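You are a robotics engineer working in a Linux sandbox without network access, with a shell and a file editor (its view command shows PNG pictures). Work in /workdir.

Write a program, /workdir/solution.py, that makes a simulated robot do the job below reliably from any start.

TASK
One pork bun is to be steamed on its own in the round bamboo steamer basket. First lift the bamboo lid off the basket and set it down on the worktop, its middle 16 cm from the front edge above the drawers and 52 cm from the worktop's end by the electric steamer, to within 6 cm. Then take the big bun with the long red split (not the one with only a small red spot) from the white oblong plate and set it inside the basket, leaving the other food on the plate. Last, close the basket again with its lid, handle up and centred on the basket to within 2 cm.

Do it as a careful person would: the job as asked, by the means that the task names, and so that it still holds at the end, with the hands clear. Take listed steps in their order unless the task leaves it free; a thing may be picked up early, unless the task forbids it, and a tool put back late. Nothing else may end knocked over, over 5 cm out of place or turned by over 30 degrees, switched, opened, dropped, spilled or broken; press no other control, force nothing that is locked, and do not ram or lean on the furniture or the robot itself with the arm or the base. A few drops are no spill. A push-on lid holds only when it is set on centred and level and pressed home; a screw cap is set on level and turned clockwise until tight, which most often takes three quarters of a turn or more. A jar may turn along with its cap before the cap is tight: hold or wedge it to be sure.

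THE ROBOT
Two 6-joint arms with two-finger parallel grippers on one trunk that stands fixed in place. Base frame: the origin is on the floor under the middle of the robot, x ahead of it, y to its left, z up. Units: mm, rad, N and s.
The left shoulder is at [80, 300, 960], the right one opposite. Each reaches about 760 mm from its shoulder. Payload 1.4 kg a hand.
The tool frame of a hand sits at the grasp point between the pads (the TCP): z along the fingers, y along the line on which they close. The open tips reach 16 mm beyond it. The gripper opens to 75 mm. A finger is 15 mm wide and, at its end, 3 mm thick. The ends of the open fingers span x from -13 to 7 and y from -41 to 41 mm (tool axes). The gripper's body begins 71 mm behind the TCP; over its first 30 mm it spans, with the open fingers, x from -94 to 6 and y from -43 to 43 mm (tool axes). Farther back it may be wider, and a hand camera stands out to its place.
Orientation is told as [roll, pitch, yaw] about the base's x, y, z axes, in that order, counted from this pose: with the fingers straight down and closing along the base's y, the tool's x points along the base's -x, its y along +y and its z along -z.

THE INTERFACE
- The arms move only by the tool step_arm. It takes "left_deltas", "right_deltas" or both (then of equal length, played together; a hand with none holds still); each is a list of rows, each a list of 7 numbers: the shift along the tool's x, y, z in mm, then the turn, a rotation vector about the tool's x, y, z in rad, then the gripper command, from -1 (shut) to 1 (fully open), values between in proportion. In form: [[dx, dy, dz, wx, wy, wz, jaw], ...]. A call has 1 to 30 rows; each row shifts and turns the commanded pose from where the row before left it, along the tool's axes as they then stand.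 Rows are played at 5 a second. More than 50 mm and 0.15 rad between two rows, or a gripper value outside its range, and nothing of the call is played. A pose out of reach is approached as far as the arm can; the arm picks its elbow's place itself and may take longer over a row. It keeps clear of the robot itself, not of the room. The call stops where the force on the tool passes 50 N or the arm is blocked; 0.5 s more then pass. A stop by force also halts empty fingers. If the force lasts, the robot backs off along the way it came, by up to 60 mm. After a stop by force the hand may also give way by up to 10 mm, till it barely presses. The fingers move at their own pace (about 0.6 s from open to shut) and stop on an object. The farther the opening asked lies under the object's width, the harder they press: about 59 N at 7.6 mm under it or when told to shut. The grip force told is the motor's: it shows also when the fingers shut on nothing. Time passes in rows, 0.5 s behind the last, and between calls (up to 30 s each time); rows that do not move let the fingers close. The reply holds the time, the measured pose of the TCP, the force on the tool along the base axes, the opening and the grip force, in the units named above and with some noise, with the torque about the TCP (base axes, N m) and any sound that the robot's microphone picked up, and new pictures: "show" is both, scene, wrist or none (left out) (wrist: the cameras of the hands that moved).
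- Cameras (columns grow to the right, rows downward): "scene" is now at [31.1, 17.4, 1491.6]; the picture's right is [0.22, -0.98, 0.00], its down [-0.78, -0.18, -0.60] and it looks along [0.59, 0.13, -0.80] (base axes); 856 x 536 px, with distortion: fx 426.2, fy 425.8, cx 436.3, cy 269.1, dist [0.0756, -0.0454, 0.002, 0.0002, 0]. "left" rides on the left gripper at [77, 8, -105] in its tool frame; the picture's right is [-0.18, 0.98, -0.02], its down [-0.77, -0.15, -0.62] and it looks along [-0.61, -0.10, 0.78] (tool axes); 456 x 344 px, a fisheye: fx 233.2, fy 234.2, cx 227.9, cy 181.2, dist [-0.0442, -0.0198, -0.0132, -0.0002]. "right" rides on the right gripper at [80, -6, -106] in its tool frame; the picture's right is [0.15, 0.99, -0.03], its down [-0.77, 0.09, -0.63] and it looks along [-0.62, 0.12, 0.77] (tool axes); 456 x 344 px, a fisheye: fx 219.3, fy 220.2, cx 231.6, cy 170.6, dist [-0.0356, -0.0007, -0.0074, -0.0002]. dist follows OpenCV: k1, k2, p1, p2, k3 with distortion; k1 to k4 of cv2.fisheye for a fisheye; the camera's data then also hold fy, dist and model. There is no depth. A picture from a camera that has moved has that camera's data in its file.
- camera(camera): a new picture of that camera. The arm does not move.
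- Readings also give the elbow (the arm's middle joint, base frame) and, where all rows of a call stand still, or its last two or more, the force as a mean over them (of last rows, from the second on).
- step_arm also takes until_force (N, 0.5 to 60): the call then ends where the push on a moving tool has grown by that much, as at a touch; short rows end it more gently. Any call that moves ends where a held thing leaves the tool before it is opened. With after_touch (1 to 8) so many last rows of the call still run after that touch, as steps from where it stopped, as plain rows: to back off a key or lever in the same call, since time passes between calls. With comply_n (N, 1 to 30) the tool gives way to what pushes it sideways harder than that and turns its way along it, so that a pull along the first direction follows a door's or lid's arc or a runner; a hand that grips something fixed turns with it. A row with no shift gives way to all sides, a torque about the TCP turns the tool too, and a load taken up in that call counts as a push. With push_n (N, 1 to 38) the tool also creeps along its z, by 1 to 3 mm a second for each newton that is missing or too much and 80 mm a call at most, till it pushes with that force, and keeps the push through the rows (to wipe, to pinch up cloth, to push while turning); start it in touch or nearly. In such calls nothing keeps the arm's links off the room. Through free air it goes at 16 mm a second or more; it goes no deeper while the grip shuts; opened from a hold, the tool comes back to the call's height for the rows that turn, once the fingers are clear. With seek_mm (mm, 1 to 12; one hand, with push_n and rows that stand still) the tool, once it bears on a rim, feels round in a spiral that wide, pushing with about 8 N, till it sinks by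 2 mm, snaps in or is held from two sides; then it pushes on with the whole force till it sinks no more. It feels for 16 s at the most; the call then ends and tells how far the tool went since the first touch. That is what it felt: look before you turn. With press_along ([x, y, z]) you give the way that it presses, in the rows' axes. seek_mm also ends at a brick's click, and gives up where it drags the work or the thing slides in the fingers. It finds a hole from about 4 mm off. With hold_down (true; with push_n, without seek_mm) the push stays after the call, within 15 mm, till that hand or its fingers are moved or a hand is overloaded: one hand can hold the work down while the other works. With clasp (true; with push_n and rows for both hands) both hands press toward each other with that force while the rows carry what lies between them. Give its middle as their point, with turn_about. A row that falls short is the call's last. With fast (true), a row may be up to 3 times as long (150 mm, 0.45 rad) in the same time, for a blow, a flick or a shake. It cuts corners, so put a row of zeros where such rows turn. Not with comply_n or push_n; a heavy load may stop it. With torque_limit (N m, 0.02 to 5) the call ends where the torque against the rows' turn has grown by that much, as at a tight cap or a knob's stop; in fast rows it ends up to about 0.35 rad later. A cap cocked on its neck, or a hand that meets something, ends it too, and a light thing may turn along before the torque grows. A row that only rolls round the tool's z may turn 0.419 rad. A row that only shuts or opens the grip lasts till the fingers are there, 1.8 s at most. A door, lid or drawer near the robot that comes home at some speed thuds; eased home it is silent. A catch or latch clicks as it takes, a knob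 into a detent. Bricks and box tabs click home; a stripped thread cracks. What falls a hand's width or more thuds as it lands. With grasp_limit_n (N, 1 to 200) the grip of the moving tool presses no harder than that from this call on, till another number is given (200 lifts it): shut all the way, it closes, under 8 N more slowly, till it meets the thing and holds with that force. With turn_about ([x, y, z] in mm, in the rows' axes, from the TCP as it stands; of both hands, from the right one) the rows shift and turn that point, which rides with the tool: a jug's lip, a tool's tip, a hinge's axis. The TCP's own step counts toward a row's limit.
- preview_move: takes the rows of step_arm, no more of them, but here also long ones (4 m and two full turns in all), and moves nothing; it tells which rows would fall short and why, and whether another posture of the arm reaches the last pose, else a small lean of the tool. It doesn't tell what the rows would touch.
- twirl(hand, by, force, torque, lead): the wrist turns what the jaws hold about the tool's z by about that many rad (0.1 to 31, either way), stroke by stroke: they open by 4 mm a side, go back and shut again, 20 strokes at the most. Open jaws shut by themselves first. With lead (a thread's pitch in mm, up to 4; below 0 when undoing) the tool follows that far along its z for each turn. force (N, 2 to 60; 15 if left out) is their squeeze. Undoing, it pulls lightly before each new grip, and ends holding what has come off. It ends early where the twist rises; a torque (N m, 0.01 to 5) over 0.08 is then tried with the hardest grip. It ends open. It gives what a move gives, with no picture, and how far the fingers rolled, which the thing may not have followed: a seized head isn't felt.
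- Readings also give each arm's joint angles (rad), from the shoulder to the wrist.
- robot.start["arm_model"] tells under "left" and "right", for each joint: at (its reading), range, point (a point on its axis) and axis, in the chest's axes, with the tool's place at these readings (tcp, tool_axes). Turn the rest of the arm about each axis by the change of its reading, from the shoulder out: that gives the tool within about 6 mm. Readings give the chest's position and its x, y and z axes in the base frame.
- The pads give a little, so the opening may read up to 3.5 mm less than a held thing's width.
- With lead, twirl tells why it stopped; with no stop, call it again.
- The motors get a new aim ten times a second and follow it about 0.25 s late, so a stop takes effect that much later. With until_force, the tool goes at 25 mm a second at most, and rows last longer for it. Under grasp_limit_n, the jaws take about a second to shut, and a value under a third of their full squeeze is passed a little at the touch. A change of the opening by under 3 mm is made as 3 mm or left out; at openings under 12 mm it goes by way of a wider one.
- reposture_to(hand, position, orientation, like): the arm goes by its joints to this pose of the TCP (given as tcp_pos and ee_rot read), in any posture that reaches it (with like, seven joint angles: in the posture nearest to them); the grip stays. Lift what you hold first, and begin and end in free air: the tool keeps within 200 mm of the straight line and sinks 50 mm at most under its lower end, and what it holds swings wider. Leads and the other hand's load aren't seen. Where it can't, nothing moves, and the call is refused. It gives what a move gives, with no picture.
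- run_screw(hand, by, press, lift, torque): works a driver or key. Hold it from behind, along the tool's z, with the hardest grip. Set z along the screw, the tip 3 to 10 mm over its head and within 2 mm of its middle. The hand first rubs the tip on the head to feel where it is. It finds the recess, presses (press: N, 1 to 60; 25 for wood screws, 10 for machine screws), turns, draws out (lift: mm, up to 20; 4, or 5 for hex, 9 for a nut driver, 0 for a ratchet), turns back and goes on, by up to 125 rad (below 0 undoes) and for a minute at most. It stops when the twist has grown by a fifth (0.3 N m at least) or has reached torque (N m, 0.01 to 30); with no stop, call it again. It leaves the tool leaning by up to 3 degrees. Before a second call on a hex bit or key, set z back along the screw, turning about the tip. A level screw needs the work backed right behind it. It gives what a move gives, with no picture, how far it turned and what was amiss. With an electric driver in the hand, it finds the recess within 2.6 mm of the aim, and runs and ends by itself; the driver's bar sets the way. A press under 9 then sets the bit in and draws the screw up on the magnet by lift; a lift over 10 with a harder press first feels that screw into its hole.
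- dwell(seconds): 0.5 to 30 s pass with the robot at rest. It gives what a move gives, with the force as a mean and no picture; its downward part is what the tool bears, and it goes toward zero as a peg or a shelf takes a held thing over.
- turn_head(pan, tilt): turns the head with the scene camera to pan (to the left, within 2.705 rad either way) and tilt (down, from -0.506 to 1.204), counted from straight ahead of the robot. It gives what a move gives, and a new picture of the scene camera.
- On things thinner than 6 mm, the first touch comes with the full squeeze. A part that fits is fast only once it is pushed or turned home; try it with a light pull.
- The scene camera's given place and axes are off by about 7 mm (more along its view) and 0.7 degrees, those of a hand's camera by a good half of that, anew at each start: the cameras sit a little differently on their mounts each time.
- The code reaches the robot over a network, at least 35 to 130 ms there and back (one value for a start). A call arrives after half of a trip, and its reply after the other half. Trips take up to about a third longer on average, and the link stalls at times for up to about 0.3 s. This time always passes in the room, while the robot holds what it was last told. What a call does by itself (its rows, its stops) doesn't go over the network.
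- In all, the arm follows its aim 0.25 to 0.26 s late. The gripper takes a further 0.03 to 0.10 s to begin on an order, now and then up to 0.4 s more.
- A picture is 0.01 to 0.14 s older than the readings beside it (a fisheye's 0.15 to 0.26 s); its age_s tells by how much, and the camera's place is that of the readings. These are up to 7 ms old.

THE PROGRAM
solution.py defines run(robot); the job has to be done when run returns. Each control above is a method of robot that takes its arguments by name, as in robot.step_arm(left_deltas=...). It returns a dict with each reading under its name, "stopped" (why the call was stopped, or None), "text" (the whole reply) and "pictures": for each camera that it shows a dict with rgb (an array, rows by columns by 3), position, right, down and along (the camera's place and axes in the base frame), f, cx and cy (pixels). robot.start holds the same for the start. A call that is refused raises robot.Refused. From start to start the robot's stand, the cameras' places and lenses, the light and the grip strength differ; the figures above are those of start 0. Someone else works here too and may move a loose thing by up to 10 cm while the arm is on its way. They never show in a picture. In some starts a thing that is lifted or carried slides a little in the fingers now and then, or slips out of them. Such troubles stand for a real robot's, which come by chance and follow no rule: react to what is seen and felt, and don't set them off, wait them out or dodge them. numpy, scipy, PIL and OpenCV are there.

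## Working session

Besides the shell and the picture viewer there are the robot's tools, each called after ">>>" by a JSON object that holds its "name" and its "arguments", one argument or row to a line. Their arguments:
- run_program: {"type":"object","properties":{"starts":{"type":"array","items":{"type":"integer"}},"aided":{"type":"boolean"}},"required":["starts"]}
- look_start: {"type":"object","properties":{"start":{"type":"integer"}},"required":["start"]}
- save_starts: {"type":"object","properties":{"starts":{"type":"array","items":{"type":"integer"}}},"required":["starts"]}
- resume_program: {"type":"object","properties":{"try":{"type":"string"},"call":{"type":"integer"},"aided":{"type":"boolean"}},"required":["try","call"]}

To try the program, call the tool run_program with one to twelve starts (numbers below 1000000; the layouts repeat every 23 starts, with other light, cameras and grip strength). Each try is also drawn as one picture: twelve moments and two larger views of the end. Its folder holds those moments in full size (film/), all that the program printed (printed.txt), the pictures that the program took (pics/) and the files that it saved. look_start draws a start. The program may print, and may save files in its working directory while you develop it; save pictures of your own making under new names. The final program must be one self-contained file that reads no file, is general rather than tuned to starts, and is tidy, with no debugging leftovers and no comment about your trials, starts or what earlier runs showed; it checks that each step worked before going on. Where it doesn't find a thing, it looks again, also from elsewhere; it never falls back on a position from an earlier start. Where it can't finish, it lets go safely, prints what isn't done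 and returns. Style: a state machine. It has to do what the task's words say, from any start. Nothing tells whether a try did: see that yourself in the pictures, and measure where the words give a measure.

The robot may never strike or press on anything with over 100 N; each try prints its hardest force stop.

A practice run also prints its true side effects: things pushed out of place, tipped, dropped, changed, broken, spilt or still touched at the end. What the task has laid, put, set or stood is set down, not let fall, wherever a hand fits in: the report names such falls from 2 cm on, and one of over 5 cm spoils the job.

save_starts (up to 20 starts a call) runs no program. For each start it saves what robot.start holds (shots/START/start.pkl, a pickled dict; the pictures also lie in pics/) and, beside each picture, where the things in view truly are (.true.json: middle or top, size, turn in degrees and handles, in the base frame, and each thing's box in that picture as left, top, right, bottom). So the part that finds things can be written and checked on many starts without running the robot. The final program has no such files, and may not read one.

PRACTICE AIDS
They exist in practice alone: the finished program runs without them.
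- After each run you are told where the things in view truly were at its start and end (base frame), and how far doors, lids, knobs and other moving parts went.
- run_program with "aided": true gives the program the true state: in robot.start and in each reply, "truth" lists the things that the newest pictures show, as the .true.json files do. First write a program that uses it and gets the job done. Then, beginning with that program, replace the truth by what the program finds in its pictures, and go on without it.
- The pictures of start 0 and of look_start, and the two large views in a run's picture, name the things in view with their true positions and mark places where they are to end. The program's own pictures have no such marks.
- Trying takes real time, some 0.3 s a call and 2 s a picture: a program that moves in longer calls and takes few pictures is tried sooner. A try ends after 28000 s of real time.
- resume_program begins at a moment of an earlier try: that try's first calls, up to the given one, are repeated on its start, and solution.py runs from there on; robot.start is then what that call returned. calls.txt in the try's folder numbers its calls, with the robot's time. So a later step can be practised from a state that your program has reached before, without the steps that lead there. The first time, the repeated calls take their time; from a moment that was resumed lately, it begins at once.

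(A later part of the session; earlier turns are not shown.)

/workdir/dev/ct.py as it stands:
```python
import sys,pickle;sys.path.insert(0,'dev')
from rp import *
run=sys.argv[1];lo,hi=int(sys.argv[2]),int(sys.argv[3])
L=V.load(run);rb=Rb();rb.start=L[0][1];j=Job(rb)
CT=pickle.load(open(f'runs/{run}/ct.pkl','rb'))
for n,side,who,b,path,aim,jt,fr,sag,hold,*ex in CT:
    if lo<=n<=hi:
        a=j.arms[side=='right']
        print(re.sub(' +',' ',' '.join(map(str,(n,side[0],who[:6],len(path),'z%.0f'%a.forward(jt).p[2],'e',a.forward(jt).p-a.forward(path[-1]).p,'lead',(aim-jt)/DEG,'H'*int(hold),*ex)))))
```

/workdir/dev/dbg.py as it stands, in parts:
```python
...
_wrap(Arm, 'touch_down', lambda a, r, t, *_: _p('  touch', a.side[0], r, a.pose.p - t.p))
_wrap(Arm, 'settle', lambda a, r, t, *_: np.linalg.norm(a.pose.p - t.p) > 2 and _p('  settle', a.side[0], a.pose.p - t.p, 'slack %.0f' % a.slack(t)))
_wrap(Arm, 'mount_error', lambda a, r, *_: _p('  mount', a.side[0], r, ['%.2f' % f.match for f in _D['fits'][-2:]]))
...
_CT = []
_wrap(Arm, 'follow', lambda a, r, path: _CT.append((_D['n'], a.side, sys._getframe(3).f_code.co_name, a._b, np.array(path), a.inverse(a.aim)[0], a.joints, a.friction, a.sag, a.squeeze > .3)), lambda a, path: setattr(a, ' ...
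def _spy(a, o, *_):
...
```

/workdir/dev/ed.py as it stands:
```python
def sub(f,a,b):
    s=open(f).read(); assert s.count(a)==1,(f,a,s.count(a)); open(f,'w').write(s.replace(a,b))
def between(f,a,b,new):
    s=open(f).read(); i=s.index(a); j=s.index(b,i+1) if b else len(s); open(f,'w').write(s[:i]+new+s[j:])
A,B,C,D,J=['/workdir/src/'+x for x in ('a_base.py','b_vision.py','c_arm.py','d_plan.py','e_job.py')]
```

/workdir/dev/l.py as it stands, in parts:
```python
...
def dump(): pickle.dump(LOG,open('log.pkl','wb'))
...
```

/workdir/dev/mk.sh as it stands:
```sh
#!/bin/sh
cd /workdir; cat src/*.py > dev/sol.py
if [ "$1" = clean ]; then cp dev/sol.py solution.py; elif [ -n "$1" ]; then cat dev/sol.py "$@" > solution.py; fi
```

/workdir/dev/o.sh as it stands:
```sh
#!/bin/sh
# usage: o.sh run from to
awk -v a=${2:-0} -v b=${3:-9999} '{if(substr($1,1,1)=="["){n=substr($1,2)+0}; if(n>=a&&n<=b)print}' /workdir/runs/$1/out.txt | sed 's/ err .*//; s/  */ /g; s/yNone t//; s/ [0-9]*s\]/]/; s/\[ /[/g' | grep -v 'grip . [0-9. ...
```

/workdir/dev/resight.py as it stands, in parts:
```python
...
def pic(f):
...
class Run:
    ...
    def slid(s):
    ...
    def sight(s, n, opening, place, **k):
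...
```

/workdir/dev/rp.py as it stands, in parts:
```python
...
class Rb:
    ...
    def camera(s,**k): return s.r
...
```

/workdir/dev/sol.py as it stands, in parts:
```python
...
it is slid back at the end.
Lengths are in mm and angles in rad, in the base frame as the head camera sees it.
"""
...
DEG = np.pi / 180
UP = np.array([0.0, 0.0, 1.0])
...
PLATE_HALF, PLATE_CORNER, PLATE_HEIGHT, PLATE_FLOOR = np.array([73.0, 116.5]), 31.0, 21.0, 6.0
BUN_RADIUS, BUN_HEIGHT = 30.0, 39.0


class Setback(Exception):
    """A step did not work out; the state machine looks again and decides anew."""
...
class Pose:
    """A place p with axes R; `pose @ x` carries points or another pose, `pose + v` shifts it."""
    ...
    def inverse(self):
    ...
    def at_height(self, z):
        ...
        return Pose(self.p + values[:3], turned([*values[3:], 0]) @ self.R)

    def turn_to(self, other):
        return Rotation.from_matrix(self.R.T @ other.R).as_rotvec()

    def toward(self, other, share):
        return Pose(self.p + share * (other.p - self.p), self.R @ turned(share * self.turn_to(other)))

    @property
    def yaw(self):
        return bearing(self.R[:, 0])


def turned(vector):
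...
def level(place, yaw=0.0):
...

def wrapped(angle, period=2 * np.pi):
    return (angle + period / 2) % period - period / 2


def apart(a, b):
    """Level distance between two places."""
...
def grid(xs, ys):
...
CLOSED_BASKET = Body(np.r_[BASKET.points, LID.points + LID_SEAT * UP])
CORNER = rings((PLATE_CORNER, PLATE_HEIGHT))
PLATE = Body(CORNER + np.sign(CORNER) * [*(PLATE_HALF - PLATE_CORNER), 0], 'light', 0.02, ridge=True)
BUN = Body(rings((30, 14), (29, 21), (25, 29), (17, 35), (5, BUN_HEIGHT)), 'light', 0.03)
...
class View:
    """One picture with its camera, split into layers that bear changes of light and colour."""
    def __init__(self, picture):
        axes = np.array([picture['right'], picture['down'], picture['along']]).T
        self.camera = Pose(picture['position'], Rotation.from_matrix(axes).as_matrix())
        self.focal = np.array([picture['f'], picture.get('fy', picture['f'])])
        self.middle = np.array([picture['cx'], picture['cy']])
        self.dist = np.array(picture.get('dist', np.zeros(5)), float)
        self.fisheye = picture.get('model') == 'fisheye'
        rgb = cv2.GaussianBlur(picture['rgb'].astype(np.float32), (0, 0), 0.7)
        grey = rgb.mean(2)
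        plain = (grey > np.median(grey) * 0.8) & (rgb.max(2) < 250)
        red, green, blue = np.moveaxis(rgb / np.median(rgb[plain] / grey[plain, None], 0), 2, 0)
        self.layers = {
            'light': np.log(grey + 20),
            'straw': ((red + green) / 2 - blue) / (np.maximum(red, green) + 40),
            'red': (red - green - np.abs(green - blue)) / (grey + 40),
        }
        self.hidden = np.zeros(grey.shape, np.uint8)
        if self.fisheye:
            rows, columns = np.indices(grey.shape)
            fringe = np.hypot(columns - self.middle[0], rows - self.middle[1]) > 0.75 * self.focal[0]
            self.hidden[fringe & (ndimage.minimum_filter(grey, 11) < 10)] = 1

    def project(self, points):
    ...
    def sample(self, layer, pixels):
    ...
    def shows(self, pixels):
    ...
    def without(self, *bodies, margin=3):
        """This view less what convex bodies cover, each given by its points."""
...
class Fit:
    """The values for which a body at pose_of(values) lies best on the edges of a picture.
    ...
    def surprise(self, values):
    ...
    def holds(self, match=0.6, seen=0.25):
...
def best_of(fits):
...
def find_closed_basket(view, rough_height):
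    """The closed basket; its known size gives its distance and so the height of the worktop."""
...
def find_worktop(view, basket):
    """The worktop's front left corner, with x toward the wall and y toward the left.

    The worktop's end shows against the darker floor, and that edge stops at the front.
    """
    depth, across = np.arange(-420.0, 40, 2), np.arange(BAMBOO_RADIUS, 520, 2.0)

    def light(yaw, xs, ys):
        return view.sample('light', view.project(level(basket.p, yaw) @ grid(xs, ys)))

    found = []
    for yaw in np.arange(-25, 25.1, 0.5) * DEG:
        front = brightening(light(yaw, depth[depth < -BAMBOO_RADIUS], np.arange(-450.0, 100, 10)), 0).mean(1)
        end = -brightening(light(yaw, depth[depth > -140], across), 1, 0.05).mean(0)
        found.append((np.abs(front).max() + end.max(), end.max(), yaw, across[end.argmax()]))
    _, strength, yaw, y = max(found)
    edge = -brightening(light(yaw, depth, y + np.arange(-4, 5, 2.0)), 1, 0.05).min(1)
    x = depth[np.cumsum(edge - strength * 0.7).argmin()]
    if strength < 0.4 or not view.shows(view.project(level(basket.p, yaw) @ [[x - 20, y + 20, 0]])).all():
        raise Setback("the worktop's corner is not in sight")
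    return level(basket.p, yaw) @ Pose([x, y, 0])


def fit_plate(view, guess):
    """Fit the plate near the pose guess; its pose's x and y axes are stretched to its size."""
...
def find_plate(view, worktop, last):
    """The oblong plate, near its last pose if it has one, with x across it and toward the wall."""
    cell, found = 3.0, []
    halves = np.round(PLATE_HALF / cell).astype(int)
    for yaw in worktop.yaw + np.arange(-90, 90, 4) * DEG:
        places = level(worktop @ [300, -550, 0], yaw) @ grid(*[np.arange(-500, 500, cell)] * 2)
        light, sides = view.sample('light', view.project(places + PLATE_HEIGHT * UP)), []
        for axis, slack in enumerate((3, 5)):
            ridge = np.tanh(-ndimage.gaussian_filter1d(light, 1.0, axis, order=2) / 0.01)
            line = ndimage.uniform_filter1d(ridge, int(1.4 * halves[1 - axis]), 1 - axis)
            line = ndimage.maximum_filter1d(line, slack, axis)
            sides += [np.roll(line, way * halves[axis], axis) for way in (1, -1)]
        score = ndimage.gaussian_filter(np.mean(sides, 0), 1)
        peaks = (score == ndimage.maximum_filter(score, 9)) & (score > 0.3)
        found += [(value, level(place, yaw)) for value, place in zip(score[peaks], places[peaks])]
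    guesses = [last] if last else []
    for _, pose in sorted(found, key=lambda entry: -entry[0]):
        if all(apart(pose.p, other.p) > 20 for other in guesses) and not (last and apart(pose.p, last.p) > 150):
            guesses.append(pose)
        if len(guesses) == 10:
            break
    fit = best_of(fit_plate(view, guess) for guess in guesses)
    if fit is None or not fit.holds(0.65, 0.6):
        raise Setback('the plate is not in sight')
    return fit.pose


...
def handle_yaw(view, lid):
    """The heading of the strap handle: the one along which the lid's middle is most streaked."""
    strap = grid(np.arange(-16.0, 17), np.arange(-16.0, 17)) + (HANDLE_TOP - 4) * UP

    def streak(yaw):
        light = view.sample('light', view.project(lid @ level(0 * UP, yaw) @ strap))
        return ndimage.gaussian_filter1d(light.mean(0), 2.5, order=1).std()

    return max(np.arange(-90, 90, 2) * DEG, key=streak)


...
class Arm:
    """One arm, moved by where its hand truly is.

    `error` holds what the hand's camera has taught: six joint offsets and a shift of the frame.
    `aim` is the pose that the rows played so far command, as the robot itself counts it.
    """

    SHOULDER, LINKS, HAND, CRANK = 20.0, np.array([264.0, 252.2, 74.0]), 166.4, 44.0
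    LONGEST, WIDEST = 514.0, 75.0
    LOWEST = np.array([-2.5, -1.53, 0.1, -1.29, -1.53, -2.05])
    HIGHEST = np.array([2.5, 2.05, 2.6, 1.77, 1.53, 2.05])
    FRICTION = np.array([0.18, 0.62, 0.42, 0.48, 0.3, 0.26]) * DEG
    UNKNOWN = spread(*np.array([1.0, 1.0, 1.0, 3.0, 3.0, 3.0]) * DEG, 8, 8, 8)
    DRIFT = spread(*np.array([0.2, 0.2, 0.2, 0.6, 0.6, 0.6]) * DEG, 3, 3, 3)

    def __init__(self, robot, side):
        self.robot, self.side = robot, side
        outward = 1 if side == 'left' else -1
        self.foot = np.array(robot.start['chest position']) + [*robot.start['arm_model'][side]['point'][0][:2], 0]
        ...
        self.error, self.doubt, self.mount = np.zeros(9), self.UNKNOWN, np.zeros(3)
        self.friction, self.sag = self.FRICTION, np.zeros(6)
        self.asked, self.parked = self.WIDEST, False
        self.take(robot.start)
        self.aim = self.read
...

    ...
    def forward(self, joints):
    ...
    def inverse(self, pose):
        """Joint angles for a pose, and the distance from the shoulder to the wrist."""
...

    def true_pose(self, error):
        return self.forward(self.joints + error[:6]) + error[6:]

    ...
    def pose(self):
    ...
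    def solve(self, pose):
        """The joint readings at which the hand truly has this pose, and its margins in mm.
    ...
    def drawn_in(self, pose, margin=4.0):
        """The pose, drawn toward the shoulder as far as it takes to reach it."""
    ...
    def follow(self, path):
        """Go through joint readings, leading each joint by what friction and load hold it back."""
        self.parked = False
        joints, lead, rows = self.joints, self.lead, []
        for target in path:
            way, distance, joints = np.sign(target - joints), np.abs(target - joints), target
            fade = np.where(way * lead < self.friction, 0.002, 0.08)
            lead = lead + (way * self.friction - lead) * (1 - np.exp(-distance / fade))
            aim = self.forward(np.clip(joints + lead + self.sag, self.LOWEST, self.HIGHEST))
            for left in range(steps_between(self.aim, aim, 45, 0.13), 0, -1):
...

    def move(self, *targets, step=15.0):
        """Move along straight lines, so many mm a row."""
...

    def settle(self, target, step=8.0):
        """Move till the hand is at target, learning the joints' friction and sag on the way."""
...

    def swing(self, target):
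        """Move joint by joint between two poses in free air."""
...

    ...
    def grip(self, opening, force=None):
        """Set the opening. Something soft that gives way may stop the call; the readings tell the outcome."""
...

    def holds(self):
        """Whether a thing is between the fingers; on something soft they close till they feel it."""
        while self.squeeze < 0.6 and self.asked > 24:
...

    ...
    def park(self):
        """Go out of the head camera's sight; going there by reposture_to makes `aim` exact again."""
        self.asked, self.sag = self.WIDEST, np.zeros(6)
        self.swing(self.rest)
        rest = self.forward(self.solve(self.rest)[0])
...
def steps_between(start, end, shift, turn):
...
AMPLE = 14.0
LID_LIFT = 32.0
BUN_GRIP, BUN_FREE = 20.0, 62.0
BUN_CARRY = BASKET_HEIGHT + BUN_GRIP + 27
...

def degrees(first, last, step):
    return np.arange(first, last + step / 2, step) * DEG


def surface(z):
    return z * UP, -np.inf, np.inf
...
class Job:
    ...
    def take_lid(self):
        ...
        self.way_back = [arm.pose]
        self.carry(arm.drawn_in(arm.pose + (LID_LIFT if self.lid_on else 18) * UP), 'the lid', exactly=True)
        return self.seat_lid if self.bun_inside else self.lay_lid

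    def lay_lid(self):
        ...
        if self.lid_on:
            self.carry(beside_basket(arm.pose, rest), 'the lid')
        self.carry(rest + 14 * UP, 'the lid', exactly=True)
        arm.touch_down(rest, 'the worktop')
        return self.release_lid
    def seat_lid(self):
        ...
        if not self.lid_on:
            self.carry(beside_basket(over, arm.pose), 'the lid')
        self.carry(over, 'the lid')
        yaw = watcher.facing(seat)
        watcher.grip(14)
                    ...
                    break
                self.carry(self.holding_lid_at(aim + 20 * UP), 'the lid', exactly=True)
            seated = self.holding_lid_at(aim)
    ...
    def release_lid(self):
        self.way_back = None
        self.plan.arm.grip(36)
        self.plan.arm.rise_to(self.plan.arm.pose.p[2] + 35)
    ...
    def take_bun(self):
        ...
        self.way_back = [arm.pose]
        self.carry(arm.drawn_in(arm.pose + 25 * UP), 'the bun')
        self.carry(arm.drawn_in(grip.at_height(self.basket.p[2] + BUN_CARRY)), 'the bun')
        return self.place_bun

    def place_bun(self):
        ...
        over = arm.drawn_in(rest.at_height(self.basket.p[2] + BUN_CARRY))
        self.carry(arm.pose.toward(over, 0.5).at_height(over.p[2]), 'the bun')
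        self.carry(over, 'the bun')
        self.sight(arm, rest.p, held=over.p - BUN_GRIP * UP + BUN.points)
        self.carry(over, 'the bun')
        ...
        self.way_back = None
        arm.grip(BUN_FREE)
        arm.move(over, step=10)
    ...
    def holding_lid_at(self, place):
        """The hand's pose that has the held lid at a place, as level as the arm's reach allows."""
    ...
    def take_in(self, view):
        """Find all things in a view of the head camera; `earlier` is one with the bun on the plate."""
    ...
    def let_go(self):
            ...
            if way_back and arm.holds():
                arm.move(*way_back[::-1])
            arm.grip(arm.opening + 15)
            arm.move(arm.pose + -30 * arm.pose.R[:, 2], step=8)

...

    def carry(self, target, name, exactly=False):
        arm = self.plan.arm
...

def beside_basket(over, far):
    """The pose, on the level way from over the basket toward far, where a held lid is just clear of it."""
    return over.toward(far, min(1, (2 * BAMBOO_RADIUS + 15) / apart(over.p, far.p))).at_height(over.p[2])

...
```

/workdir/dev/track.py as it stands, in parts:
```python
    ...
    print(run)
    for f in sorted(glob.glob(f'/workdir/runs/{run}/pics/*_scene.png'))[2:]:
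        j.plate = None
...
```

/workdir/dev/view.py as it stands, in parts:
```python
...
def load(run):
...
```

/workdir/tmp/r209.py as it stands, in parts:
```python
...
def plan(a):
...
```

View /workdir/tmp/a.png

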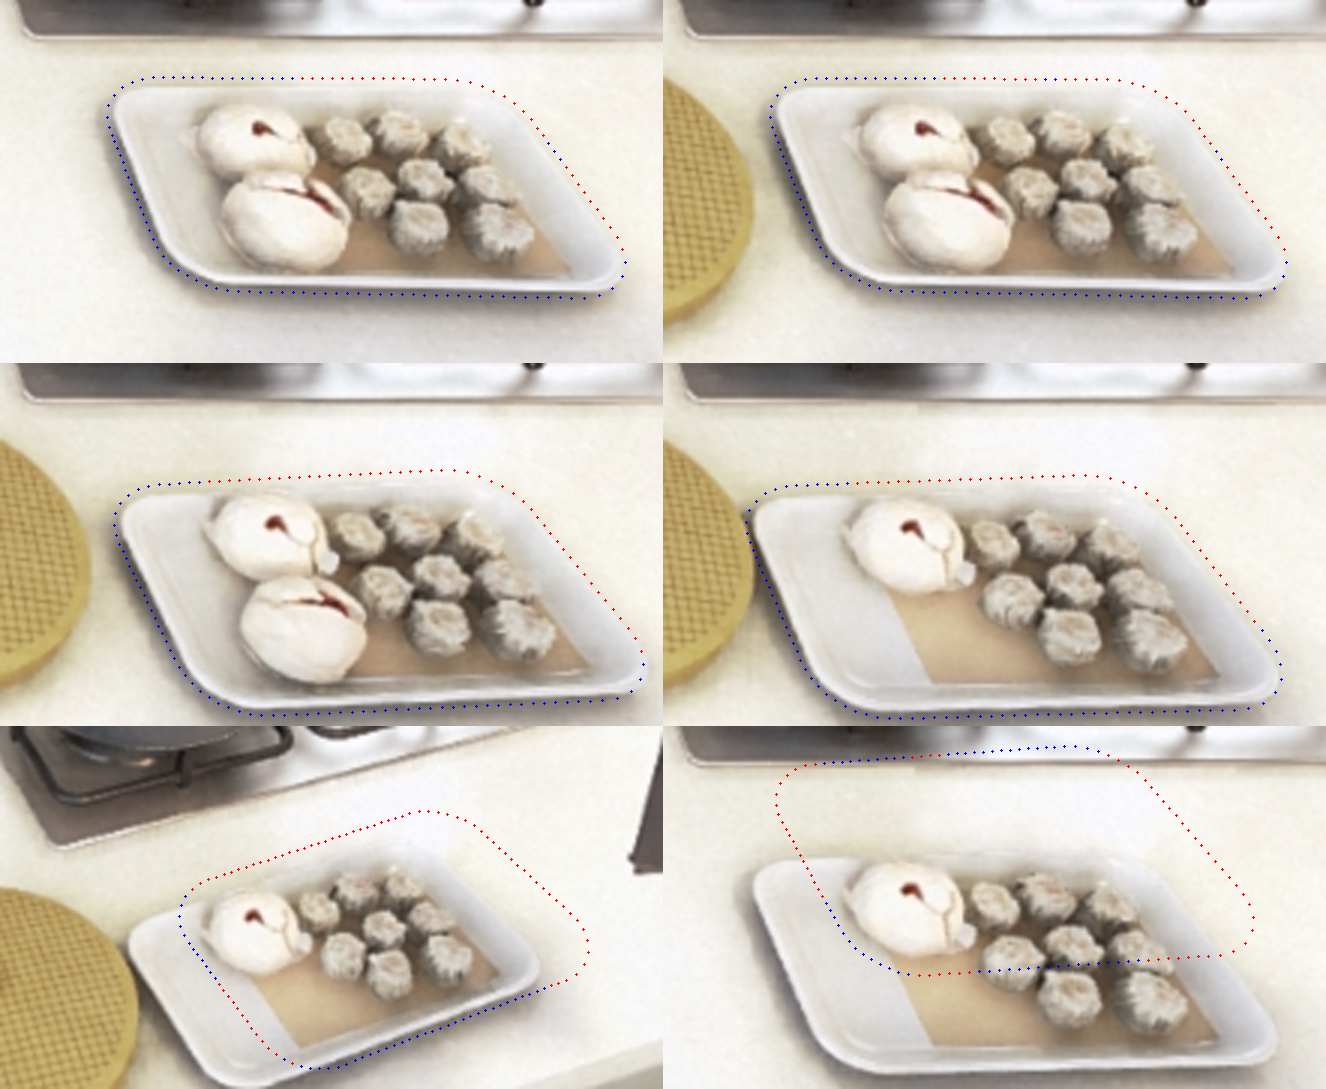

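```bash
cd /workdir && cat > dev/pset.py <<'E'
"""collect head pictures with the plate's pose (at the berth) from all runs, one or two per start"""
import sys,pickle,os; sys.path.insert(0,'dev')
from resight import *
out=pickle.load(open('tmp/pset.pkl','rb')) if os.path.exists('tmp/pset.pkl') else {}
for d in sorted(glob.glob('runs/0[2-9]*'))[::-1]:
    n=d.split('start')[-1]; fs=sorted(glob.glob(d+'/pics/*_scene.png'))
    if n in out or len(fs)<7: continue
    try:
        v=View(pic(fs[2]));k=find_closed_basket(v,960);w=find_worktop(v,k)
        home=find_plate(v.without(k@CLOSED_BASKET.points),w,None)
        v1=View(pic(fs[3]));f=best_of(fit_plate(v1,w@Pose([160+a,-775+b,0])) for a in(-8,8) for b in(-8,8))
    except Setback as e: print(d,e);continue
    print(n,'%.2f'%f.match,w.inverse()@f.pose.p,end=' | ')
    if f.match>.55: out[n]=dict(files=fs,K=(k.p,k.R),W=(w.p,w.R),home=(home.p,home.R),berth=(f.pose.p,f.pose.R))
pickle.dump(out,open('tmp/pset.pkl','wb'))
ims=[]
for n,o in out.items():
    p=pic(o['files'][3]);v=View(p);P=Pose(*o['berth'])
    px=v.project(P@(grid(np.arange(100,-100,-1.3),np.arange(140,-140,-1.3))+21*UP)).astype(np.float32)
    im=cv2.remap(np.ascontiguousarray(p['rgb'][:,:,::-1]),px[...,0],px[...,1],cv2.INTER_CUBIC);cv2.putText(im,n,(2,12),0,.45,(0,128,0));ims.append(im)
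ims+=[ims[0]*0]*(-len(ims)%6);cv2.imwrite('tmp/a.png',np.vstack([np.hstack(ims[i:i+6]) for i in range(0,len(ims),6)]))
E
OMP_NUM_THREADS=1 python3 dev/pset.py
```

```text
210 0.70 [ 161.9 -781.4    0. ] | 209 0.93 [ 153.7 -763.8    0. ] | 202 0.92 [ 158.  -776.8    0. ] | 212 1.00 [ 160.5 -771.8    0. ] | 211 1.00 [ 152.1 -762.8    0. ] | 208 0.93 [ 155.5 -768.9    0. ] | 207 1.00 [ 158.  -775.2    0. ] | 206 0.97 [ 163.5 -770.8    0. ] | 205 0.97 [ 164.5 -777.3    0. ] | 204 1.00 [ 163.6 -776.2    0. ] | 203 0.95 [ 160.  -771.4    0. ] | 201 1.00 [ 164.9 -779.7    0. ] | 200 0.95 [ 162.7 -776.8    0. ] | 7 0.94 [ 160.6 -768.6    0. ] | 5 1.00 [ 165.7 -779.7    0. ] | 21 0.67 [ 163.6 -769.7    0. ] | 20 0.80 [ 166.3 -771.7    0. ] | 19 0.90 [ 153.2 -769.4    0. ] | 11 1.00 [ 156.1 -777.1    0. ] | 16 1.00 [ 168.4 -787.8    0. ] | 3 0.78 [ 166.2 -780.     0. ] | 2 0.93 [ 160.3 -772.1    0. ] | 18 0.78 [ 154.7 -770.9    0. ] | 12 0.86 [ 164.5 -772.2    0. ] | 6 1.00 [ 169.1 -777.8    0. ] | 23 1.00 [ 159.3 -768.1    0. ] | 39 1.00 [ 171.2 -781.2    0. ] | 15 0.82 [ 154.9 -768.4    0. ] | 
```

View /workdir/tmp/a.png

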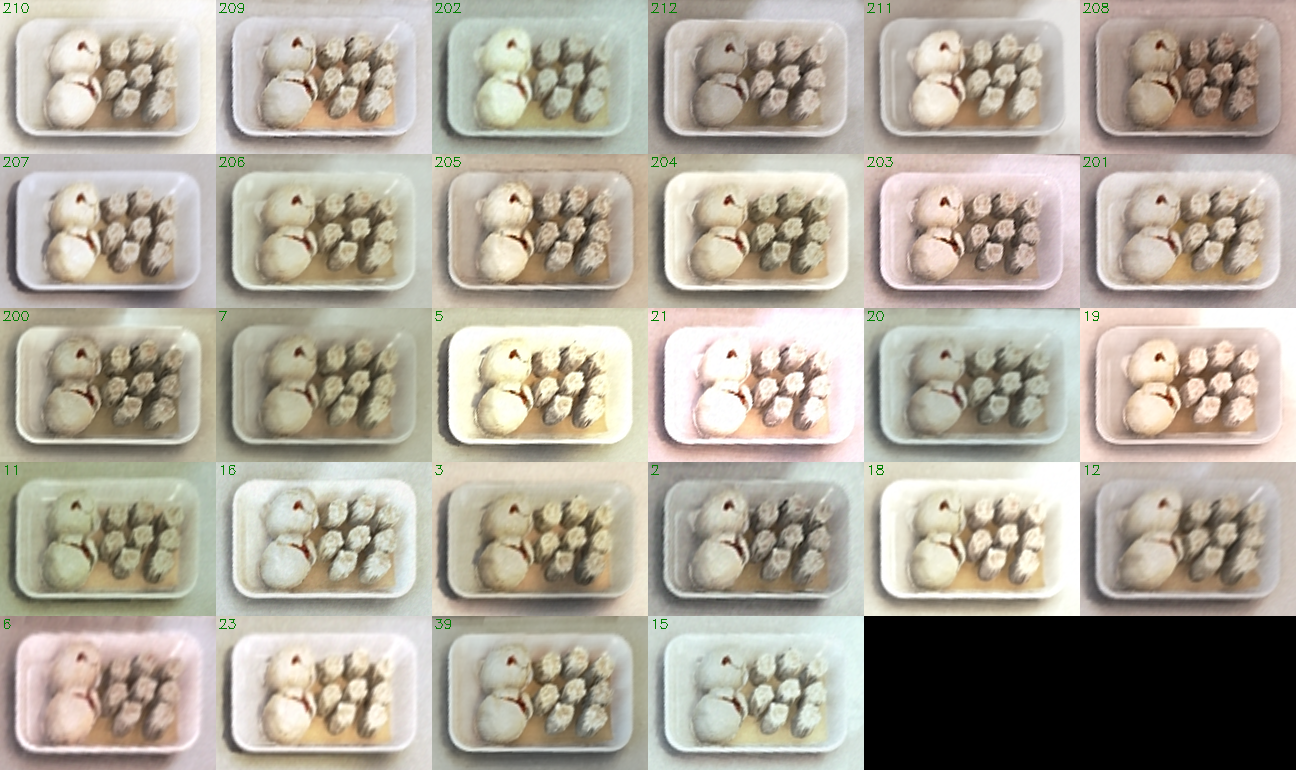

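```bash
cd /workdir && cat > dev/t_plate2.py <<'E'
import sys,pickle,os; sys.path.insert(0,'dev')
from resight import *
out=pickle.load(open('tmp/pset.pkl','rb'))
P=dict(k=0,s=0,sh=.1)
old=View.drop
def drop(self,body,pixels,normals,width):
    if not body.ridge: return old(self,body,pixels,normals,width)
    inner, outer = (pixels + way * (width + 1.2) * normals for way in (-1, 1))
    samples = self.sample('glaze', [inner, pixels, outer])
    within, on, beyond = ndimage.uniform_filter1d(samples, 5, mode='wrap')
    rough = ndimage.uniform_filter1d(np.abs(samples - [within,on,beyond]).mean(0), 5, mode='wrap')
    gleam, shade = on - (within + beyond) / 2 - np.abs(within - beyond) / 5, np.tanh((beyond - on) / P['sh'])
    fall = np.maximum(gleam, 2 * body.contrast * shade) - P['k']*np.maximum(rough-P.get('r0',0),0)
    return fall / body.contrast * (self.shows(inner) & self.shows(outer))
View.drop=drop
for var in eval(sys.argv[1]):
    P.update(var);T=[]
    for n,o in out.items():
        p=pic(o['files'][3]);v=View(p);B=Pose(*o['berth']);w=Pose(*o['W'])
        g=np.exp(v.layers['light'])-20; v.layers['glaze']=v.layers['light']-P['s']*np.log(280-g)
        t=fit_plate(v,B)
        fs=[fit_plate(v,level(B.p+w.R@[a,b,0],B.yaw+y)) for a,b,y in((45,48,1.57),(60,0,0),(100,30,0),(120,-60,0),(0,50,0),(0,-50,0),(30,0,0),(140,20,.3),(90,0,1.57))]
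        fs=[f for f in fs if apart(f.pose.p,B.p)>14 or abs(f.pose.yaw-B.yaw)>.3]
        f=best_of(fs);T.append((t.score-f.score,n,t.match,f.match,w.inverse()@f.pose.p-w.inverse()@B.p,t.values[3:]))
    T.sort(key=lambda x:x[0])
    print(var,'size sd',np.std([t[5] for t in T],0)*100,'min match',sorted(round(t[2],2) for t in T)[:4],'max false',max(round(t[3],2) for t in T))
    print('   ',*[f'{n}: {m:.0f} {a:.2f}/{b:.2f} {d[:2].round()}' for m,n,a,b,d,_ in T[:4]],flush=True)
E
export OMP_NUM_THREADS=1; python3 dev/t_plate2.py "[dict(),dict(k=2,r0=.015),dict(k=4,r0=.015)]" > tmp/o1 & python3 dev/t_plate2.py "[dict(s=.2),dict(s=.2,k=2,r0=.02),dict(s=.35,k=2,r0=.03)]" > tmp/o2; wait; sed 's/np.float64//g' tmp/o1 tmp/o2
```

```text
{} size sd [1.8 2.5] min match [(0.67), (0.7), (0.73), (0.77)] max false 0.84
    21: -1 0.67/0.73 [40. 41.] 210: 0 0.70/0.68 [44. 48.] 3: 8 0.73/0.67 [44. 47.] 18: 12 0.77/0.69 [45. 40.]
{'k': 2, 'r0': 0.015} size sd [1.8 2.5] min match [(0.66), (0.7), (0.72), (0.77)] max false 0.84
    21: 18 0.66/0.52 [40. 45.] 210: 21 0.70/0.49 [44. 47.] 3: 26 0.72/0.53 [ 1. 28.] 18: 29 0.77/0.62 [-0. 18.]
{'k': 4, 'r0': 0.015} size sd [1.8 2.5] min match [(0.66), (0.7), (0.7), (0.78)] max false 0.71
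    21: 20 0.66/0.50 [40. 44.] 3: 22 0.70/0.56 [ 1. 28.] 210: 24 0.70/0.47 [44. 47.] 18: 30 0.78/0.62 [-0. 18.]
{'s': 0.2} size sd [1.9 2.8] min match [(0.77), (0.82), (0.82), (0.83)] max false 0.83
    21: 8 0.77/0.70 [40. 45.] 2: 12 0.82/0.79 [ 0. 25.] 20: 17 0.82/0.72 [38. 38.] 210: 19 0.89/0.69 [44. 48.]
{'s': 0.2, 'k': 2, 'r0': 0.02} size sd [1.9 2.8] min match [(0.75), (0.79), (0.81), (0.82)] max false 0.85
    21: 21 0.75/0.65 [-0. 17.] 3: 30 0.89/0.65 [ 1. 28.] 2: 31 0.81/0.53 [45. 42.] 19: 32 0.79/0.63 [  3. -27.]
{'s': 0.35, 'k': 2, 'r0': 0.03} size sd [1.9 2.8] min match [(0.79), (0.81), (0.84), (0.85)] max false 0.84
    19: 20 0.85/0.78 [  3. -21.] 21: 23 0.79/0.67 [-0. 17.] 3: 26 0.91/0.72 [ 1. 29.] 7: 30 0.96/0.81 [ 0. 15.]
```

```bash
cd /workdir && cp dev/sol.py tmp/sol_v1.py && cat > dev/replay.py <<'E'
"""replay looks and sightings of debug runs with the present code; prints where they differ from the log"""
import sys,pickle,re,io,contextlib; sys.path.insert(0,'dev')
from resight import *
F0=Fit.__init__
for run in sorted(d[5:] for p in sys.argv[1:] for d in glob.glob(f'runs/{p}*')):
    Fit.__init__=F0; r=Run(run); j=r.j; L={n:x for n,x in pickle.load(open(f'runs/{run}/log.pkl','rb'))}
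    op=dict(l=75,r=75); txt=open(f'runs/{run}/out.txt').read(); M=[];H=[];notes=[]
    for l in txt.split('\n'):
        m=re.match(r'\[(\d+) \S+\s+(\w+) (.*)',l)
        if not m: continue
        n,k,rest=int(m[1]),m[2],m[3].split()
        if k=='grip':
            op[rest[0]]=float(rest[2])
            if rest[1]=='19': r.slid()
        if k=='basket':
            op=dict(l=75,r=75); k0=len(r.fits)
            try: j.take_in(View(L[n]['pictures']['scene']))
            except Setback as e: notes.append(f'{n} {e}'); continue
            was=np.array(re.search(r'plate \[(.*?)\]',l)[1].split(),float); d=(j.worktop.inverse()@j.plate.p)[:2]-was
            H.append(best_of(f for f in r.fits[k0:] if f.body is PLATE).match)
            if np.abs(d).max()>3: notes.append(f'{n} plate {d}')
        if k=='sight' and not re.search(rf'\[{n} \S+\s+watch',txt) and rest[2]=='True' and not 40<op[rest[0]]<49:
            a=j.arms[rest[0]=='r']; p=L[n]['pictures'][a.side]
            a.read=View(p).camera@a.cam.inverse(); a.joints=a.inverse(a.read)[0]; a.opening=a.asked=op[rest[0]]
            r.robot.camera=lambda camera:{'pictures':{camera:p}}; before=a.pose.p
            try: j.sight(a,{'PLATE':j.plate,'LID':j.lid}.get(rest[1],j.basket).p)
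            except Setback as e: notes.append(f'{n} {e}')
            f=r.fits[-1]
            if rest[1]=='PLATE': M.append((f.match,float(rest[3]),f.surprise(f.values),float(rest[6])))
    M=np.array(M); print(run,'head %.2f hand min %.2f (%.2f) chi sum %.0f (%.0f)'%(min(H),*M.min(0)[:2],*M.sum(0)[2:]),notes,flush=True)
E
cd dev && python3 - <<'E'
from ed import *
sub(B,"""            'light': np.log(grey + 20),
""","""            'light': np.log(grey + 20),
            'glaze': np.log(grey + 20) - 0.2 * np.log(280 - grey),
""")
sub(A,"'light', 0.02, ridge=True)","'glaze', 0.02, ridge=True)")
sub(B,"""            within, on, beyond = ndimage.uniform_filter1d(samples, 5, mode='wrap')
""","""            within, on, beyond = smooth = ndimage.uniform_filter1d(samples, 5, mode='wrap')
            clutter = ndimage.uniform_filter1d(np.abs(samples - smooth).mean(0), 5, mode='wrap')
""")
sub(B,"""            fall = np.maximum(gleam, 2 * body.contrast * shade)
""","""            fall = np.maximum(gleam, 2 * body.contrast * shade) - 2 * np.maximum(clutter - body.contrast, 0)
""")
sub(B,"""    for yaw in worktop.yaw + np.arange(-90, 90, 4) * DEG:
""","""    for yaw in last.yaw + degrees(-28, 28, 4) if last else worktop.yaw + degrees(-90, 86, 4):
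""")
sub(B,"fit.holds(0.65, 0.6)","fit.holds(0.55, 0.6)")
sub(D,"""def degrees(first, last, step):
    return np.arange(first, last + step / 2, step) * DEG


""","")
sub(A,"""def wrapped(""","""def degrees(first, last, step):
    return np.arange(first, last + step / 2, step) * DEG


def wrapped(""")
sub(B,"for yaw in np.arange(-25, 25.1, 0.5) * DEG:","for yaw in degrees(-25, 25, 0.5):")
sub(B,"max(np.arange(-90, 90, 2) * DEG, key=streak)","max(degrees(-90, 88, 2), key=streak)")
E
cd ..; dev/mk.sh; export OMP_NUM_THREADS=1; python3 dev/replay.py 037 038 > tmp/o1 2>&1 & python3 dev/replay.py 041 032_start1[128] 032_start2 033_start3 > tmp/o2 2>&1; wait; cat tmp/o1 tmp/o2
```

```text
037_start16 head 0.99 hand min 0.77 (0.76) chi sum 19 (24) []
038_start11 head 0.98 hand min 0.77 (0.57) chi sum 12 (14) []
038_start19 head 0.79 hand min 0.73 (0.77) chi sum 15 (32) ['41 plate [0.2 7.6]', '115 plate [0.5 7.9]']
038_start20 head 0.82 hand min 0.71 (0.87) chi sum 9 (10) []
038_start21 head 0.69 hand min 0.69 (0.70) chi sum 21 (16) ['123 plate [-0.   3.8]', '175 plate [-0.2  5.1]']
038_start5 head 0.98 hand min 0.80 (0.81) chi sum 13 (17) []
038_start7 head 0.93 hand min 0.66 (0.72) chi sum 13 (18) []
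032_start11 head 1.00 hand min 0.75 (0.72) chi sum 15 (16) []
032_start12 head 0.86 hand min 0.65 (0.77) chi sum 18 (21) []
032_start18 head 0.92 hand min 0.78 (0.75) chi sum 16 (21) ['41 plate [0.1 3.8]', '82 plate [0.  3.4]', '117 plate [0.2 3.1]']
032_start2 head 0.81 hand min 0.63 (0.64) chi sum 7 (13) ['45 plate [ 0.3 -4.5]', '118 plate [ 0.3 -4.5]', '176 plate [ 0.2 -4.6]']
033_start3 head 0.85 hand min 0.78 (0.75) chi sum 25 (16) []
041_start202 head 0.93 hand min 0.78 (0.75) chi sum 21 (29) []
041_start209 head 0.98 hand min 0.69 (0.60) chi sum 17 (20) []
041_start210 head 0.84 hand min 0.73 (0.63) chi sum 17 (21) ['116 plate [-44.1 -49.3]', '143 plate [-43.9 -49. ]', '213 plate [-0.3 -4.2]']
```

```bash
cd /workdir/dev && python3 - <<'E'
from ed import *
sub(C,"""    `aim` is the pose that the rows played so far command, as the robot itself counts it.
""","""    `aim` is the pose that the rows played so far command, as the robot itself counts it.
    `sag` is what the aim allows for the joints giving way under the `load`, in N.
""")
sub(C,"""    FRICTION = np.array([0.18, 0.62, 0.42, 0.48, 0.3, 0.26]) * DEG
""","""    FRICTION = np.array([0.18, 0.66, 0.44, 0.4, 0.28, 0.22]) * DEG
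    STIFFNESS = np.array([80e3, 80e3, 80e3, 10e3, 10e3, 10e3])
""")
sub(C,"""        self.friction, self.sag = self.FRICTION, np.zeros(6)
""","""        self.load, self.sag = 0.0, np.zeros(6)
""")
sub(C,"""    @property
    def lead(self):
        return self.inverse(self.aim)[0] - self.joints - self.sag

""","")
sub(C,"""        joints, lead, rows = self.joints, self.lead, []
""","""        joints, lead, rows = self.joints, self.inverse(self.aim)[0] - self.joints - self.sag, []
""")
sub(C,"""            fade = np.where(way * lead < self.friction, 0.002, 0.08)
            lead = lead + (way * self.friction - lead) * (1 - np.exp(-distance / fade))
""","""            fade = np.where(way * lead < self.FRICTION, 0.002, 0.08)
            lead = lead + (way * self.FRICTION - lead) * (1 - np.exp(-distance / fade))
            self.sag = self.load * self.levers(joints) / self.STIFFNESS
""")
sub(C,"""    def true_pose(self, error):
""","""    def levers(self, joints):
        \"\"\"How far the hand rises for a turn of each joint.\"\"\"
        heights = np.array([self.forward(joints + nudge).p[2] for nudge in 1e-4 * np.eye(6)])
        return (heights - self.forward(joints).p[2]) / 1e-4

    def true_pose(self, error):
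""")
between(C,"    def settle(self","    def swing(self",'''    def settle(self, target, step=8.0, within=1.8):
        """Move again and again till the hand is at target."""
        for _ in range(6):
            self.move(target, step=step)
            miss = np.linalg.norm(self.pose.p - target.p)
            if miss < within:
                return
        if miss > within + 6:
            raise Setback(f'the {self.side} hand does not get to its place')

''')
sub(C,"""    def holds(self):
        \"\"\"Whether a thing""","""    def release(self, opening):
        self.load, self.sag = 0.0, np.zeros(6)
        self.grip(opening)

    def holds(self):
        \"\"\"Whether a thing""")
sub(C,"        self.asked, self.sag = self.WIDEST, np.zeros(6)\n","        self.asked = self.WIDEST\n")
sub(A,"BUN_RADIUS, BUN_HEIGHT = 30.0, 39.0\n","BUN_RADIUS, BUN_HEIGHT = 30.0, 39.0\nWEIGHTS = {'the lid': 1.05, 'the bun': 0.3}\n")
sub(A,"Lengths are in mm and angles in rad, in the base frame as the head camera sees it.","Units are mm, rad and N; places are in the base frame as the head camera sees it.")
sub(C,"under the `load`, in N.","under the `load` in the hand.")
sub(D,"LID_LIFT = 32.0","LID_LIFT = 36.0")
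between(J,"    def carry(self","\n\ndef beside_basket",'''    def carry(self, name, *targets, step=15.0, within=5.0):
        """Carry the named thing, making sure at each target that it has got there and is still held."""
        arm = self.plan.arm
        arm.load = WEIGHTS[name]
        for target in map(arm.drawn_in, targets):
            arm.settle(target, step, within)
            if not arm.holds():
                raise Setback(f'{name} is not in the hand')
            self.way_back.append(target)
''')
sub(J,"""        self.carry(arm.drawn_in(arm.pose + (LID_LIFT if self.lid_on else 18) * UP), 'the lid', exactly=True)
""","""        self.carry('the lid', arm.pose + (LID_LIFT if self.lid_on else 18) * UP, step=8)
""")
sub(J,"""            self.carry(beside_basket(arm.pose, rest), 'the lid')
        self.carry(rest + 14 * UP, 'the lid', exactly=True)
""","""            self.carry('the lid', beside_basket(self.way_back[-1], rest))
        self.carry('the lid', rest + 16 * UP, step=8)
""")
sub(J,"""            self.carry(beside_basket(over, arm.pose), 'the lid')
        self.carry(over, 'the lid')
""","""            self.carry('the lid', beside_basket(over, arm.pose))
        self.carry('the lid', over)
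""")
sub(J,"""self.carry(self.holding_lid_at(aim + 20 * UP), 'the lid', exactly=True)""","""self.carry('the lid', self.holding_lid_at(aim + 20 * UP), step=8, within=1.8)""")
sub(J,"self.plan.arm.grip(36)","self.plan.arm.release(36)")
sub(J,"""        self.carry(arm.drawn_in(arm.pose + 25 * UP), 'the bun')
        self.carry(arm.drawn_in(grip.at_height(self.basket.p[2] + BUN_CARRY)), 'the bun')
""","""        self.carry('the bun', arm.pose + 25 * UP, grip.at_height(self.basket.p[2] + BUN_CARRY))
""")
sub(J,"""        self.carry(arm.pose.toward(over, 0.5).at_height(over.p[2]), 'the bun')
        self.carry(over, 'the bun')
""","""        self.carry('the bun', self.way_back[-1].toward(over, 0.5), over)
""")
sub(J,"""        self.carry(over, 'the bun')
""","""        self.carry('the bun', over)
""")
sub(J,"arm.grip(BUN_FREE)","arm.release(BUN_FREE)")
sub(J,"""                arm.move(*way_back[::-1])
            arm.grip(arm.opening + 15)
""","""                for target in reversed(way_back):
                    arm.settle(arm.drawn_in(target), step=15, within=5)
            arm.release(arm.opening + 15)
""")
between(C,"    def move(self","    def settle(self",'''    def move(self, target, step=15.0):
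        """Move along a straight line, so many mm a row."""
        start = self.pose
        shares = np.linspace(0, 1, steps_between(start, target, step, step * 0.005) + 1)[1:]
        self.follow([self.solve(self.drawn_in(start.toward(target, share), 0))[0] for share in shares])

''')
sub('/workdir/dev/dbg.py',"a.friction, a.sag","a.FRICTION, a.sag")
sub('/workdir/dev/dbg.py',"np.linalg.norm(a.pose.p - t.p) > 2 and","np.linalg.norm(a.pose.p - t.p) > (_[1] if len(_) > 1 else 2) and")
E
cd ..; grep -n "\.move(" src/*.py; dev/mk.sh dev/dbg.py; python3 -c "import solution"
```

```text
src/c_arm.py:150:            self.move(target, step=step)
src/c_arm.py:169:            self.move(target + (heights[-1] - 3) * UP)
src/c_arm.py:191:            self.move(self.drawn_in(self.pose.at_height(z)))
src/e_job.py:88:            arm.move(stop @ self.hold, step=10)
src/e_job.py:93:        arm.move(arm.pose + -30 * arm.pose.R[:, 2], step=6)
src/e_job.py:108:        arm.move(arm.pose + 1.5 * UP)
src/e_job.py:187:        arm.move(rest, step=6)
src/e_job.py:191:        arm.move(arm.pose + 1.5 * UP)
src/e_job.py:194:        arm.move(over, step=10)
src/e_job.py:315:            arm.move(arm.pose + -30 * arm.pose.R[:, 2], step=8)
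```

>>> {"name": "run_program", "arguments": {
  "starts": [202],
  "aided": true
}}

```text
start 202: the program ran to its end; ended at 457 s after 279 calls; force stops 0; side effects: none; picture: runs/046_start202/film.png
truly, at the start (base frame, mm): bamboo basket lid middle [530.0, 209.0, 988.0], turned -84.0 degrees; front worktop strip top [567.0, -371.0, 899.0], turned -84.0 degrees; split pork bun middle [723.0, 85.0, 922.0]; bamboo steamer top [530.0, 209.0, 915.0], turned -84.0 degrees; bamboo steamer middle [530.0, 209.0, 934.0], turned -84.0 degrees; top left unit drawer middle [621.0, 187.0, 769.0], slid to 0.0 (shut 0.0, open 475.0); top middle unit pan drawer middle [676.0, -361.0, 768.0], slid to 0.0 (shut 0.0, open 475.0); steamer timer knob middle [697.0, 351.0, 972.0], turned to 0.0 degrees (shut 0.0, open 270.0); keep-warm button middle [710.0, 299.0, 954.0], slid to -0.0 (shut 0.0, open 2.0); start button middle [713.0, 264.0, 954.0], slid to -0.0 (shut 0.0, open 2.0); second left unit drawer middle [621.0, 187.0, 627.0], slid to 0.0 (shut 0.0, open 475.0)
truly, at the end (base frame, mm): bamboo basket lid middle [528.0, 257.0, 988.0], turned -6.0 degrees; front worktop strip top [567.0, -371.0, 899.0], turned -84.0 degrees; bamboo steamer middle [528.0, 260.0, 934.0], turned -84.0 degrees
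truly, parts that move: top left unit drawer slides from 0 (shut) to 475 (open) mm: 0 at the start, 0 to 0 on the way, 0 at the end; top middle unit pan drawer slides from 0 (shut) to 475 (open) mm: 0 at the start, 0 to 0 on the way, 0 at the end; steamer timer knob turns from 0 (shut) to 270 (open) degrees: 0 at the start, 0 to 0 on the way, 0 at the end; keep-warm button slides from 0 (shut) to 2 (open) mm: -0 at the start, -0 to -0 on the way, -0 at the end; start button slides from 0 (shut) to 2 (open) mm: -0 at the start, -0 to -0 on the way, -0 at the end; second left unit drawer slides from 0 (shut) to 475 (open) mm: 0 at the start, 0 to 0 on the way, 0 at the end; right browning dial turns from 0 (shut) to 240 (open) degrees: 48 at the start, 48 to 48 on the way, 48 at the end; right stop button slides from 0 (shut) to 2 (open) mm: -0 at the start, -0 to -0 on the way, -0 at the end
{'take_plate': 2, 'take_lid': 2, 'take_bun': 3, 'recover': 1}
place_bun: the basket is not seen where it was
Done: the split bun is in the basket and the lid is on.
```

```bash
cd /workdir && python3 dev/ctstat.py 046; dev/o.sh 046_start202 | grep -E 'touch|!!|settle|spy|plan_bun|False|watch' | cut -c1-130; python3 dev/ct.py 046_start202 92 112 | cut -d'l' -f1-2 | sed 's/ lead.*//' | tr '\n' ';'; python3 dev/ctfit.py 046; python3 tmp/h2.py | tail -7
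```

```text
[30] touch r None [0.9 -0.1 0.5]
[69] touch l None [0.4 -2.1 1.5]
[79] touch l None [1.3 -1.5 6.2]
[85] plan_bun_move left m -83 take m-83 y-39 l54 leave m14 y-13 l36
[85] plan_bun_move right m 8 take m26 y8 l48 leave m2 y47 l60
[88] plan_bun_move right m 8 take m26 y8 l48 leave m2 y47 l60
[109] sight r BASKET False 0.46 0.68 chi 7.9 d [4.7 -6.2 -9.8]
[113] settle r [0.6 -0.1 -2.6] slack 94
[114] settle r [-0.8 1.4 -2.3] slack 105
[115] settle r [-0.9 -1.2 -2.8] slack 104
[122] plan_bun_move left m -81 take m-81 y-39 l54 leave m14 y-6 l36
[122] plan_bun_move right m 20 take m47 y8 l36 leave m18 y31 l40
[125] plan_bun_move right m 20 take m47 y8 l36 leave m18 y31 l40
[149] spy 47.5 0.8 ('B', [507.0, -25.0, 953.0]) ('K', [528.0, 260.0, 934.0])
[155] plan_bun_move left m 20 take m22 y-37 l36 leave m14 y-6 l36
[155] plan_bun_move right m 2 take m27 y31 l54 leave m-4 y50 l58
[158] plan_bun_move left m 20 take m20 y-37 l36 leave m14 y-6 l36
[189] spy 40.5 1.4 ('B', [525.0, 261.0, 936.0]) ('K', [528.0, 260.0, 934.0])
[211] touch l None [2. -0.6 2. ]
[220] watch 0.96 0.46 guess [0.2 -0.4 99.3] seen [0.4 -4.5 104.3] [-1.1 -0.3] true (array([-1., -4., 95.]), 1)
[223] watch 0.91 0.38 guess [-0.9 1.3 83. ] seen [-1.4 1.5 81.3] [-1.1 0.6] true (array([-2., 1., 73.]), 0)
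[226] watch 0.91 0.39 guess [0.2 1.8 82.8] seen [0.2 3.8 82. ] [-1. 1.] true (array([-1., 3., 75.]), 2)
[229] watch 0.93 0.38 guess [-0.5 -0. 83.1] seen [-1.5 -1.3 81. ] [-1.5 1.4] true (array([-2., -1., 75.]), 3)
[236] touch l None [1.4 -1. 1.6]
[263] touch r None [0.3 0.5 -1.3]
92 r take_b 3 z1008 e [ 0. 0.5 -2.6];96 r settle 7 z960 e [-1.5 0.8 -1.7] ;97 r settle 1 z961 e [-1. -0.3 -1.3] ;100 r settle 7 z922 e [-0.2 -1. -1.5] ;101 r settle 1 z923 e [ 0. 0.3 -0.9] ;103 r settle 2 z946 e [ 0. 1. -1.5] ;104 r settle 5 z1015 e [-0.2 -0.4 -1.2] ;105 r settle 16 z1015 e [ 1.3 -0.1 -0.3] ;106 r settle 16 z1017 e [-0.4 -0.4 1.9] ;110 r settle 1 z1007 e [ 0.3 0.6 -7.9] ;111 r settle 1 z1020 e [ 0.2 -0.9 5.5] ;112 r settle 1 z1016 e [-0.3 -0.1 0.9] ;169
Counter({1: 32, 2: 5, 6: 3, 4: 2, 3: 1})
0 43 [0.65 1.82 3.08 4.64]
1 11 [1.   1.92 3.5  7.96]
2 6 [1.53 2.33 4.25 5.54]
3 5 [0.97 1.96 2.26 2.37]
4 3 [2.09 3.19 3.26 3.28]
5 3 [1.06 1.11 1.31 1.36]Traceback (most recent call last):
  File "/workdir/dev/ctstat.py", line 15, in <module>
    print(d[5:],'carry ez',min(ez),max(ez),'sag',m[1],m[2])
                           ~~~^^^^
ValueError: min() iterable argument is empty
```

```bash
cd /workdir && python3 - <<'E'
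import cv2,numpy as np,glob
fs=sorted(glob.glob('runs/046_start202/h1*.png'))
fs=[f for f in fs if f[-7:-4]=='109' or 178<int(f[-7:-4])<189]
cv2.imwrite('tmp/a.png',np.hstack([cv2.imread(f) for f in fs]))
E
dev/o.sh 046_start202 158 195 | cut -c1-110; cat runs/03[3-9]*/out.txt runs/04*/out.txt | grep -E "sight . (BASKET|CLOSED_BASKET|LID) " | awk '{print $7,$6,$5}' | sort -n | head -16 | tr '\n' ';'
```

```text
[158] sight l BASKET True 0.99 0.87 chi 2.2 d [-3.1 -3.6 0.7]
[158] plan_bun_move left m 20 take m20 y-37 l36 leave m14 y-6 l36
[161] sight l LID True 0.91 0.86 chi 2.1 d [2.9 -0. -2.4]
[164] sight l LID True 0.95 0.83 chi 0.6 d [0.5 0.3 -0.3]
[165] grip l 72 74.6 0.1
[169] sight l LID True 1.00 0.86 chi 0.8 d [-2.5 -1.2 -1.5]
[176] grip l 48 48.0 0.6
[178] grip l 44.5 44.2 0.9
[179] PLACE_BUN
[183] sight l BASKET True 0.97 0.51 chi 2.0 d [2.4 -3.1 2.8]
[185] grip l 41.0 40.5 1.4
[189] spy 40.5 1.4 ('B', [525.0, 261.0, 936.0]) ('K', [528.0, 260.0, 934.0])
[190] grip l 62.0 61.6 0.1
[195] basket [166.6 -196.6 0. ] lid [161.1 -519.8 0. ] [-0. 0.] strap -32 plate [157.8 -774.4] 0.8 bun True
[195] truth D [169. -509.5 10.5] y-37.0 t0 B [174. -184.3 17.5]  K [174.9 -185.4 20.5] y-84.0 t0 P [167.4 -763
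[195] TAKE_LID
[195] plan_lid_move left m 25 take m25 y-32 l50 leave m50 y-6 l50
[195] plan_lid_move right m -18 take m-10 y-32 l66 leave m-18 y50 l66
0.03 False BASKET;0.08 False BASKET;0.12 False BASKET;0.20 False BASKET;0.46 False BASKET;0.60 True BASKET;0.71 True BASKET;0.75 True BASKET;0.76 True CLOSED_BASKET;0.79 True CLOSED_BASKET;0.80 True BASKET;0.82 True CLOSED_BASKET;0.83 True BASKET;0.84 True BASKET;0.84 True CLOSED_BASKET;0.84 True LID;
```

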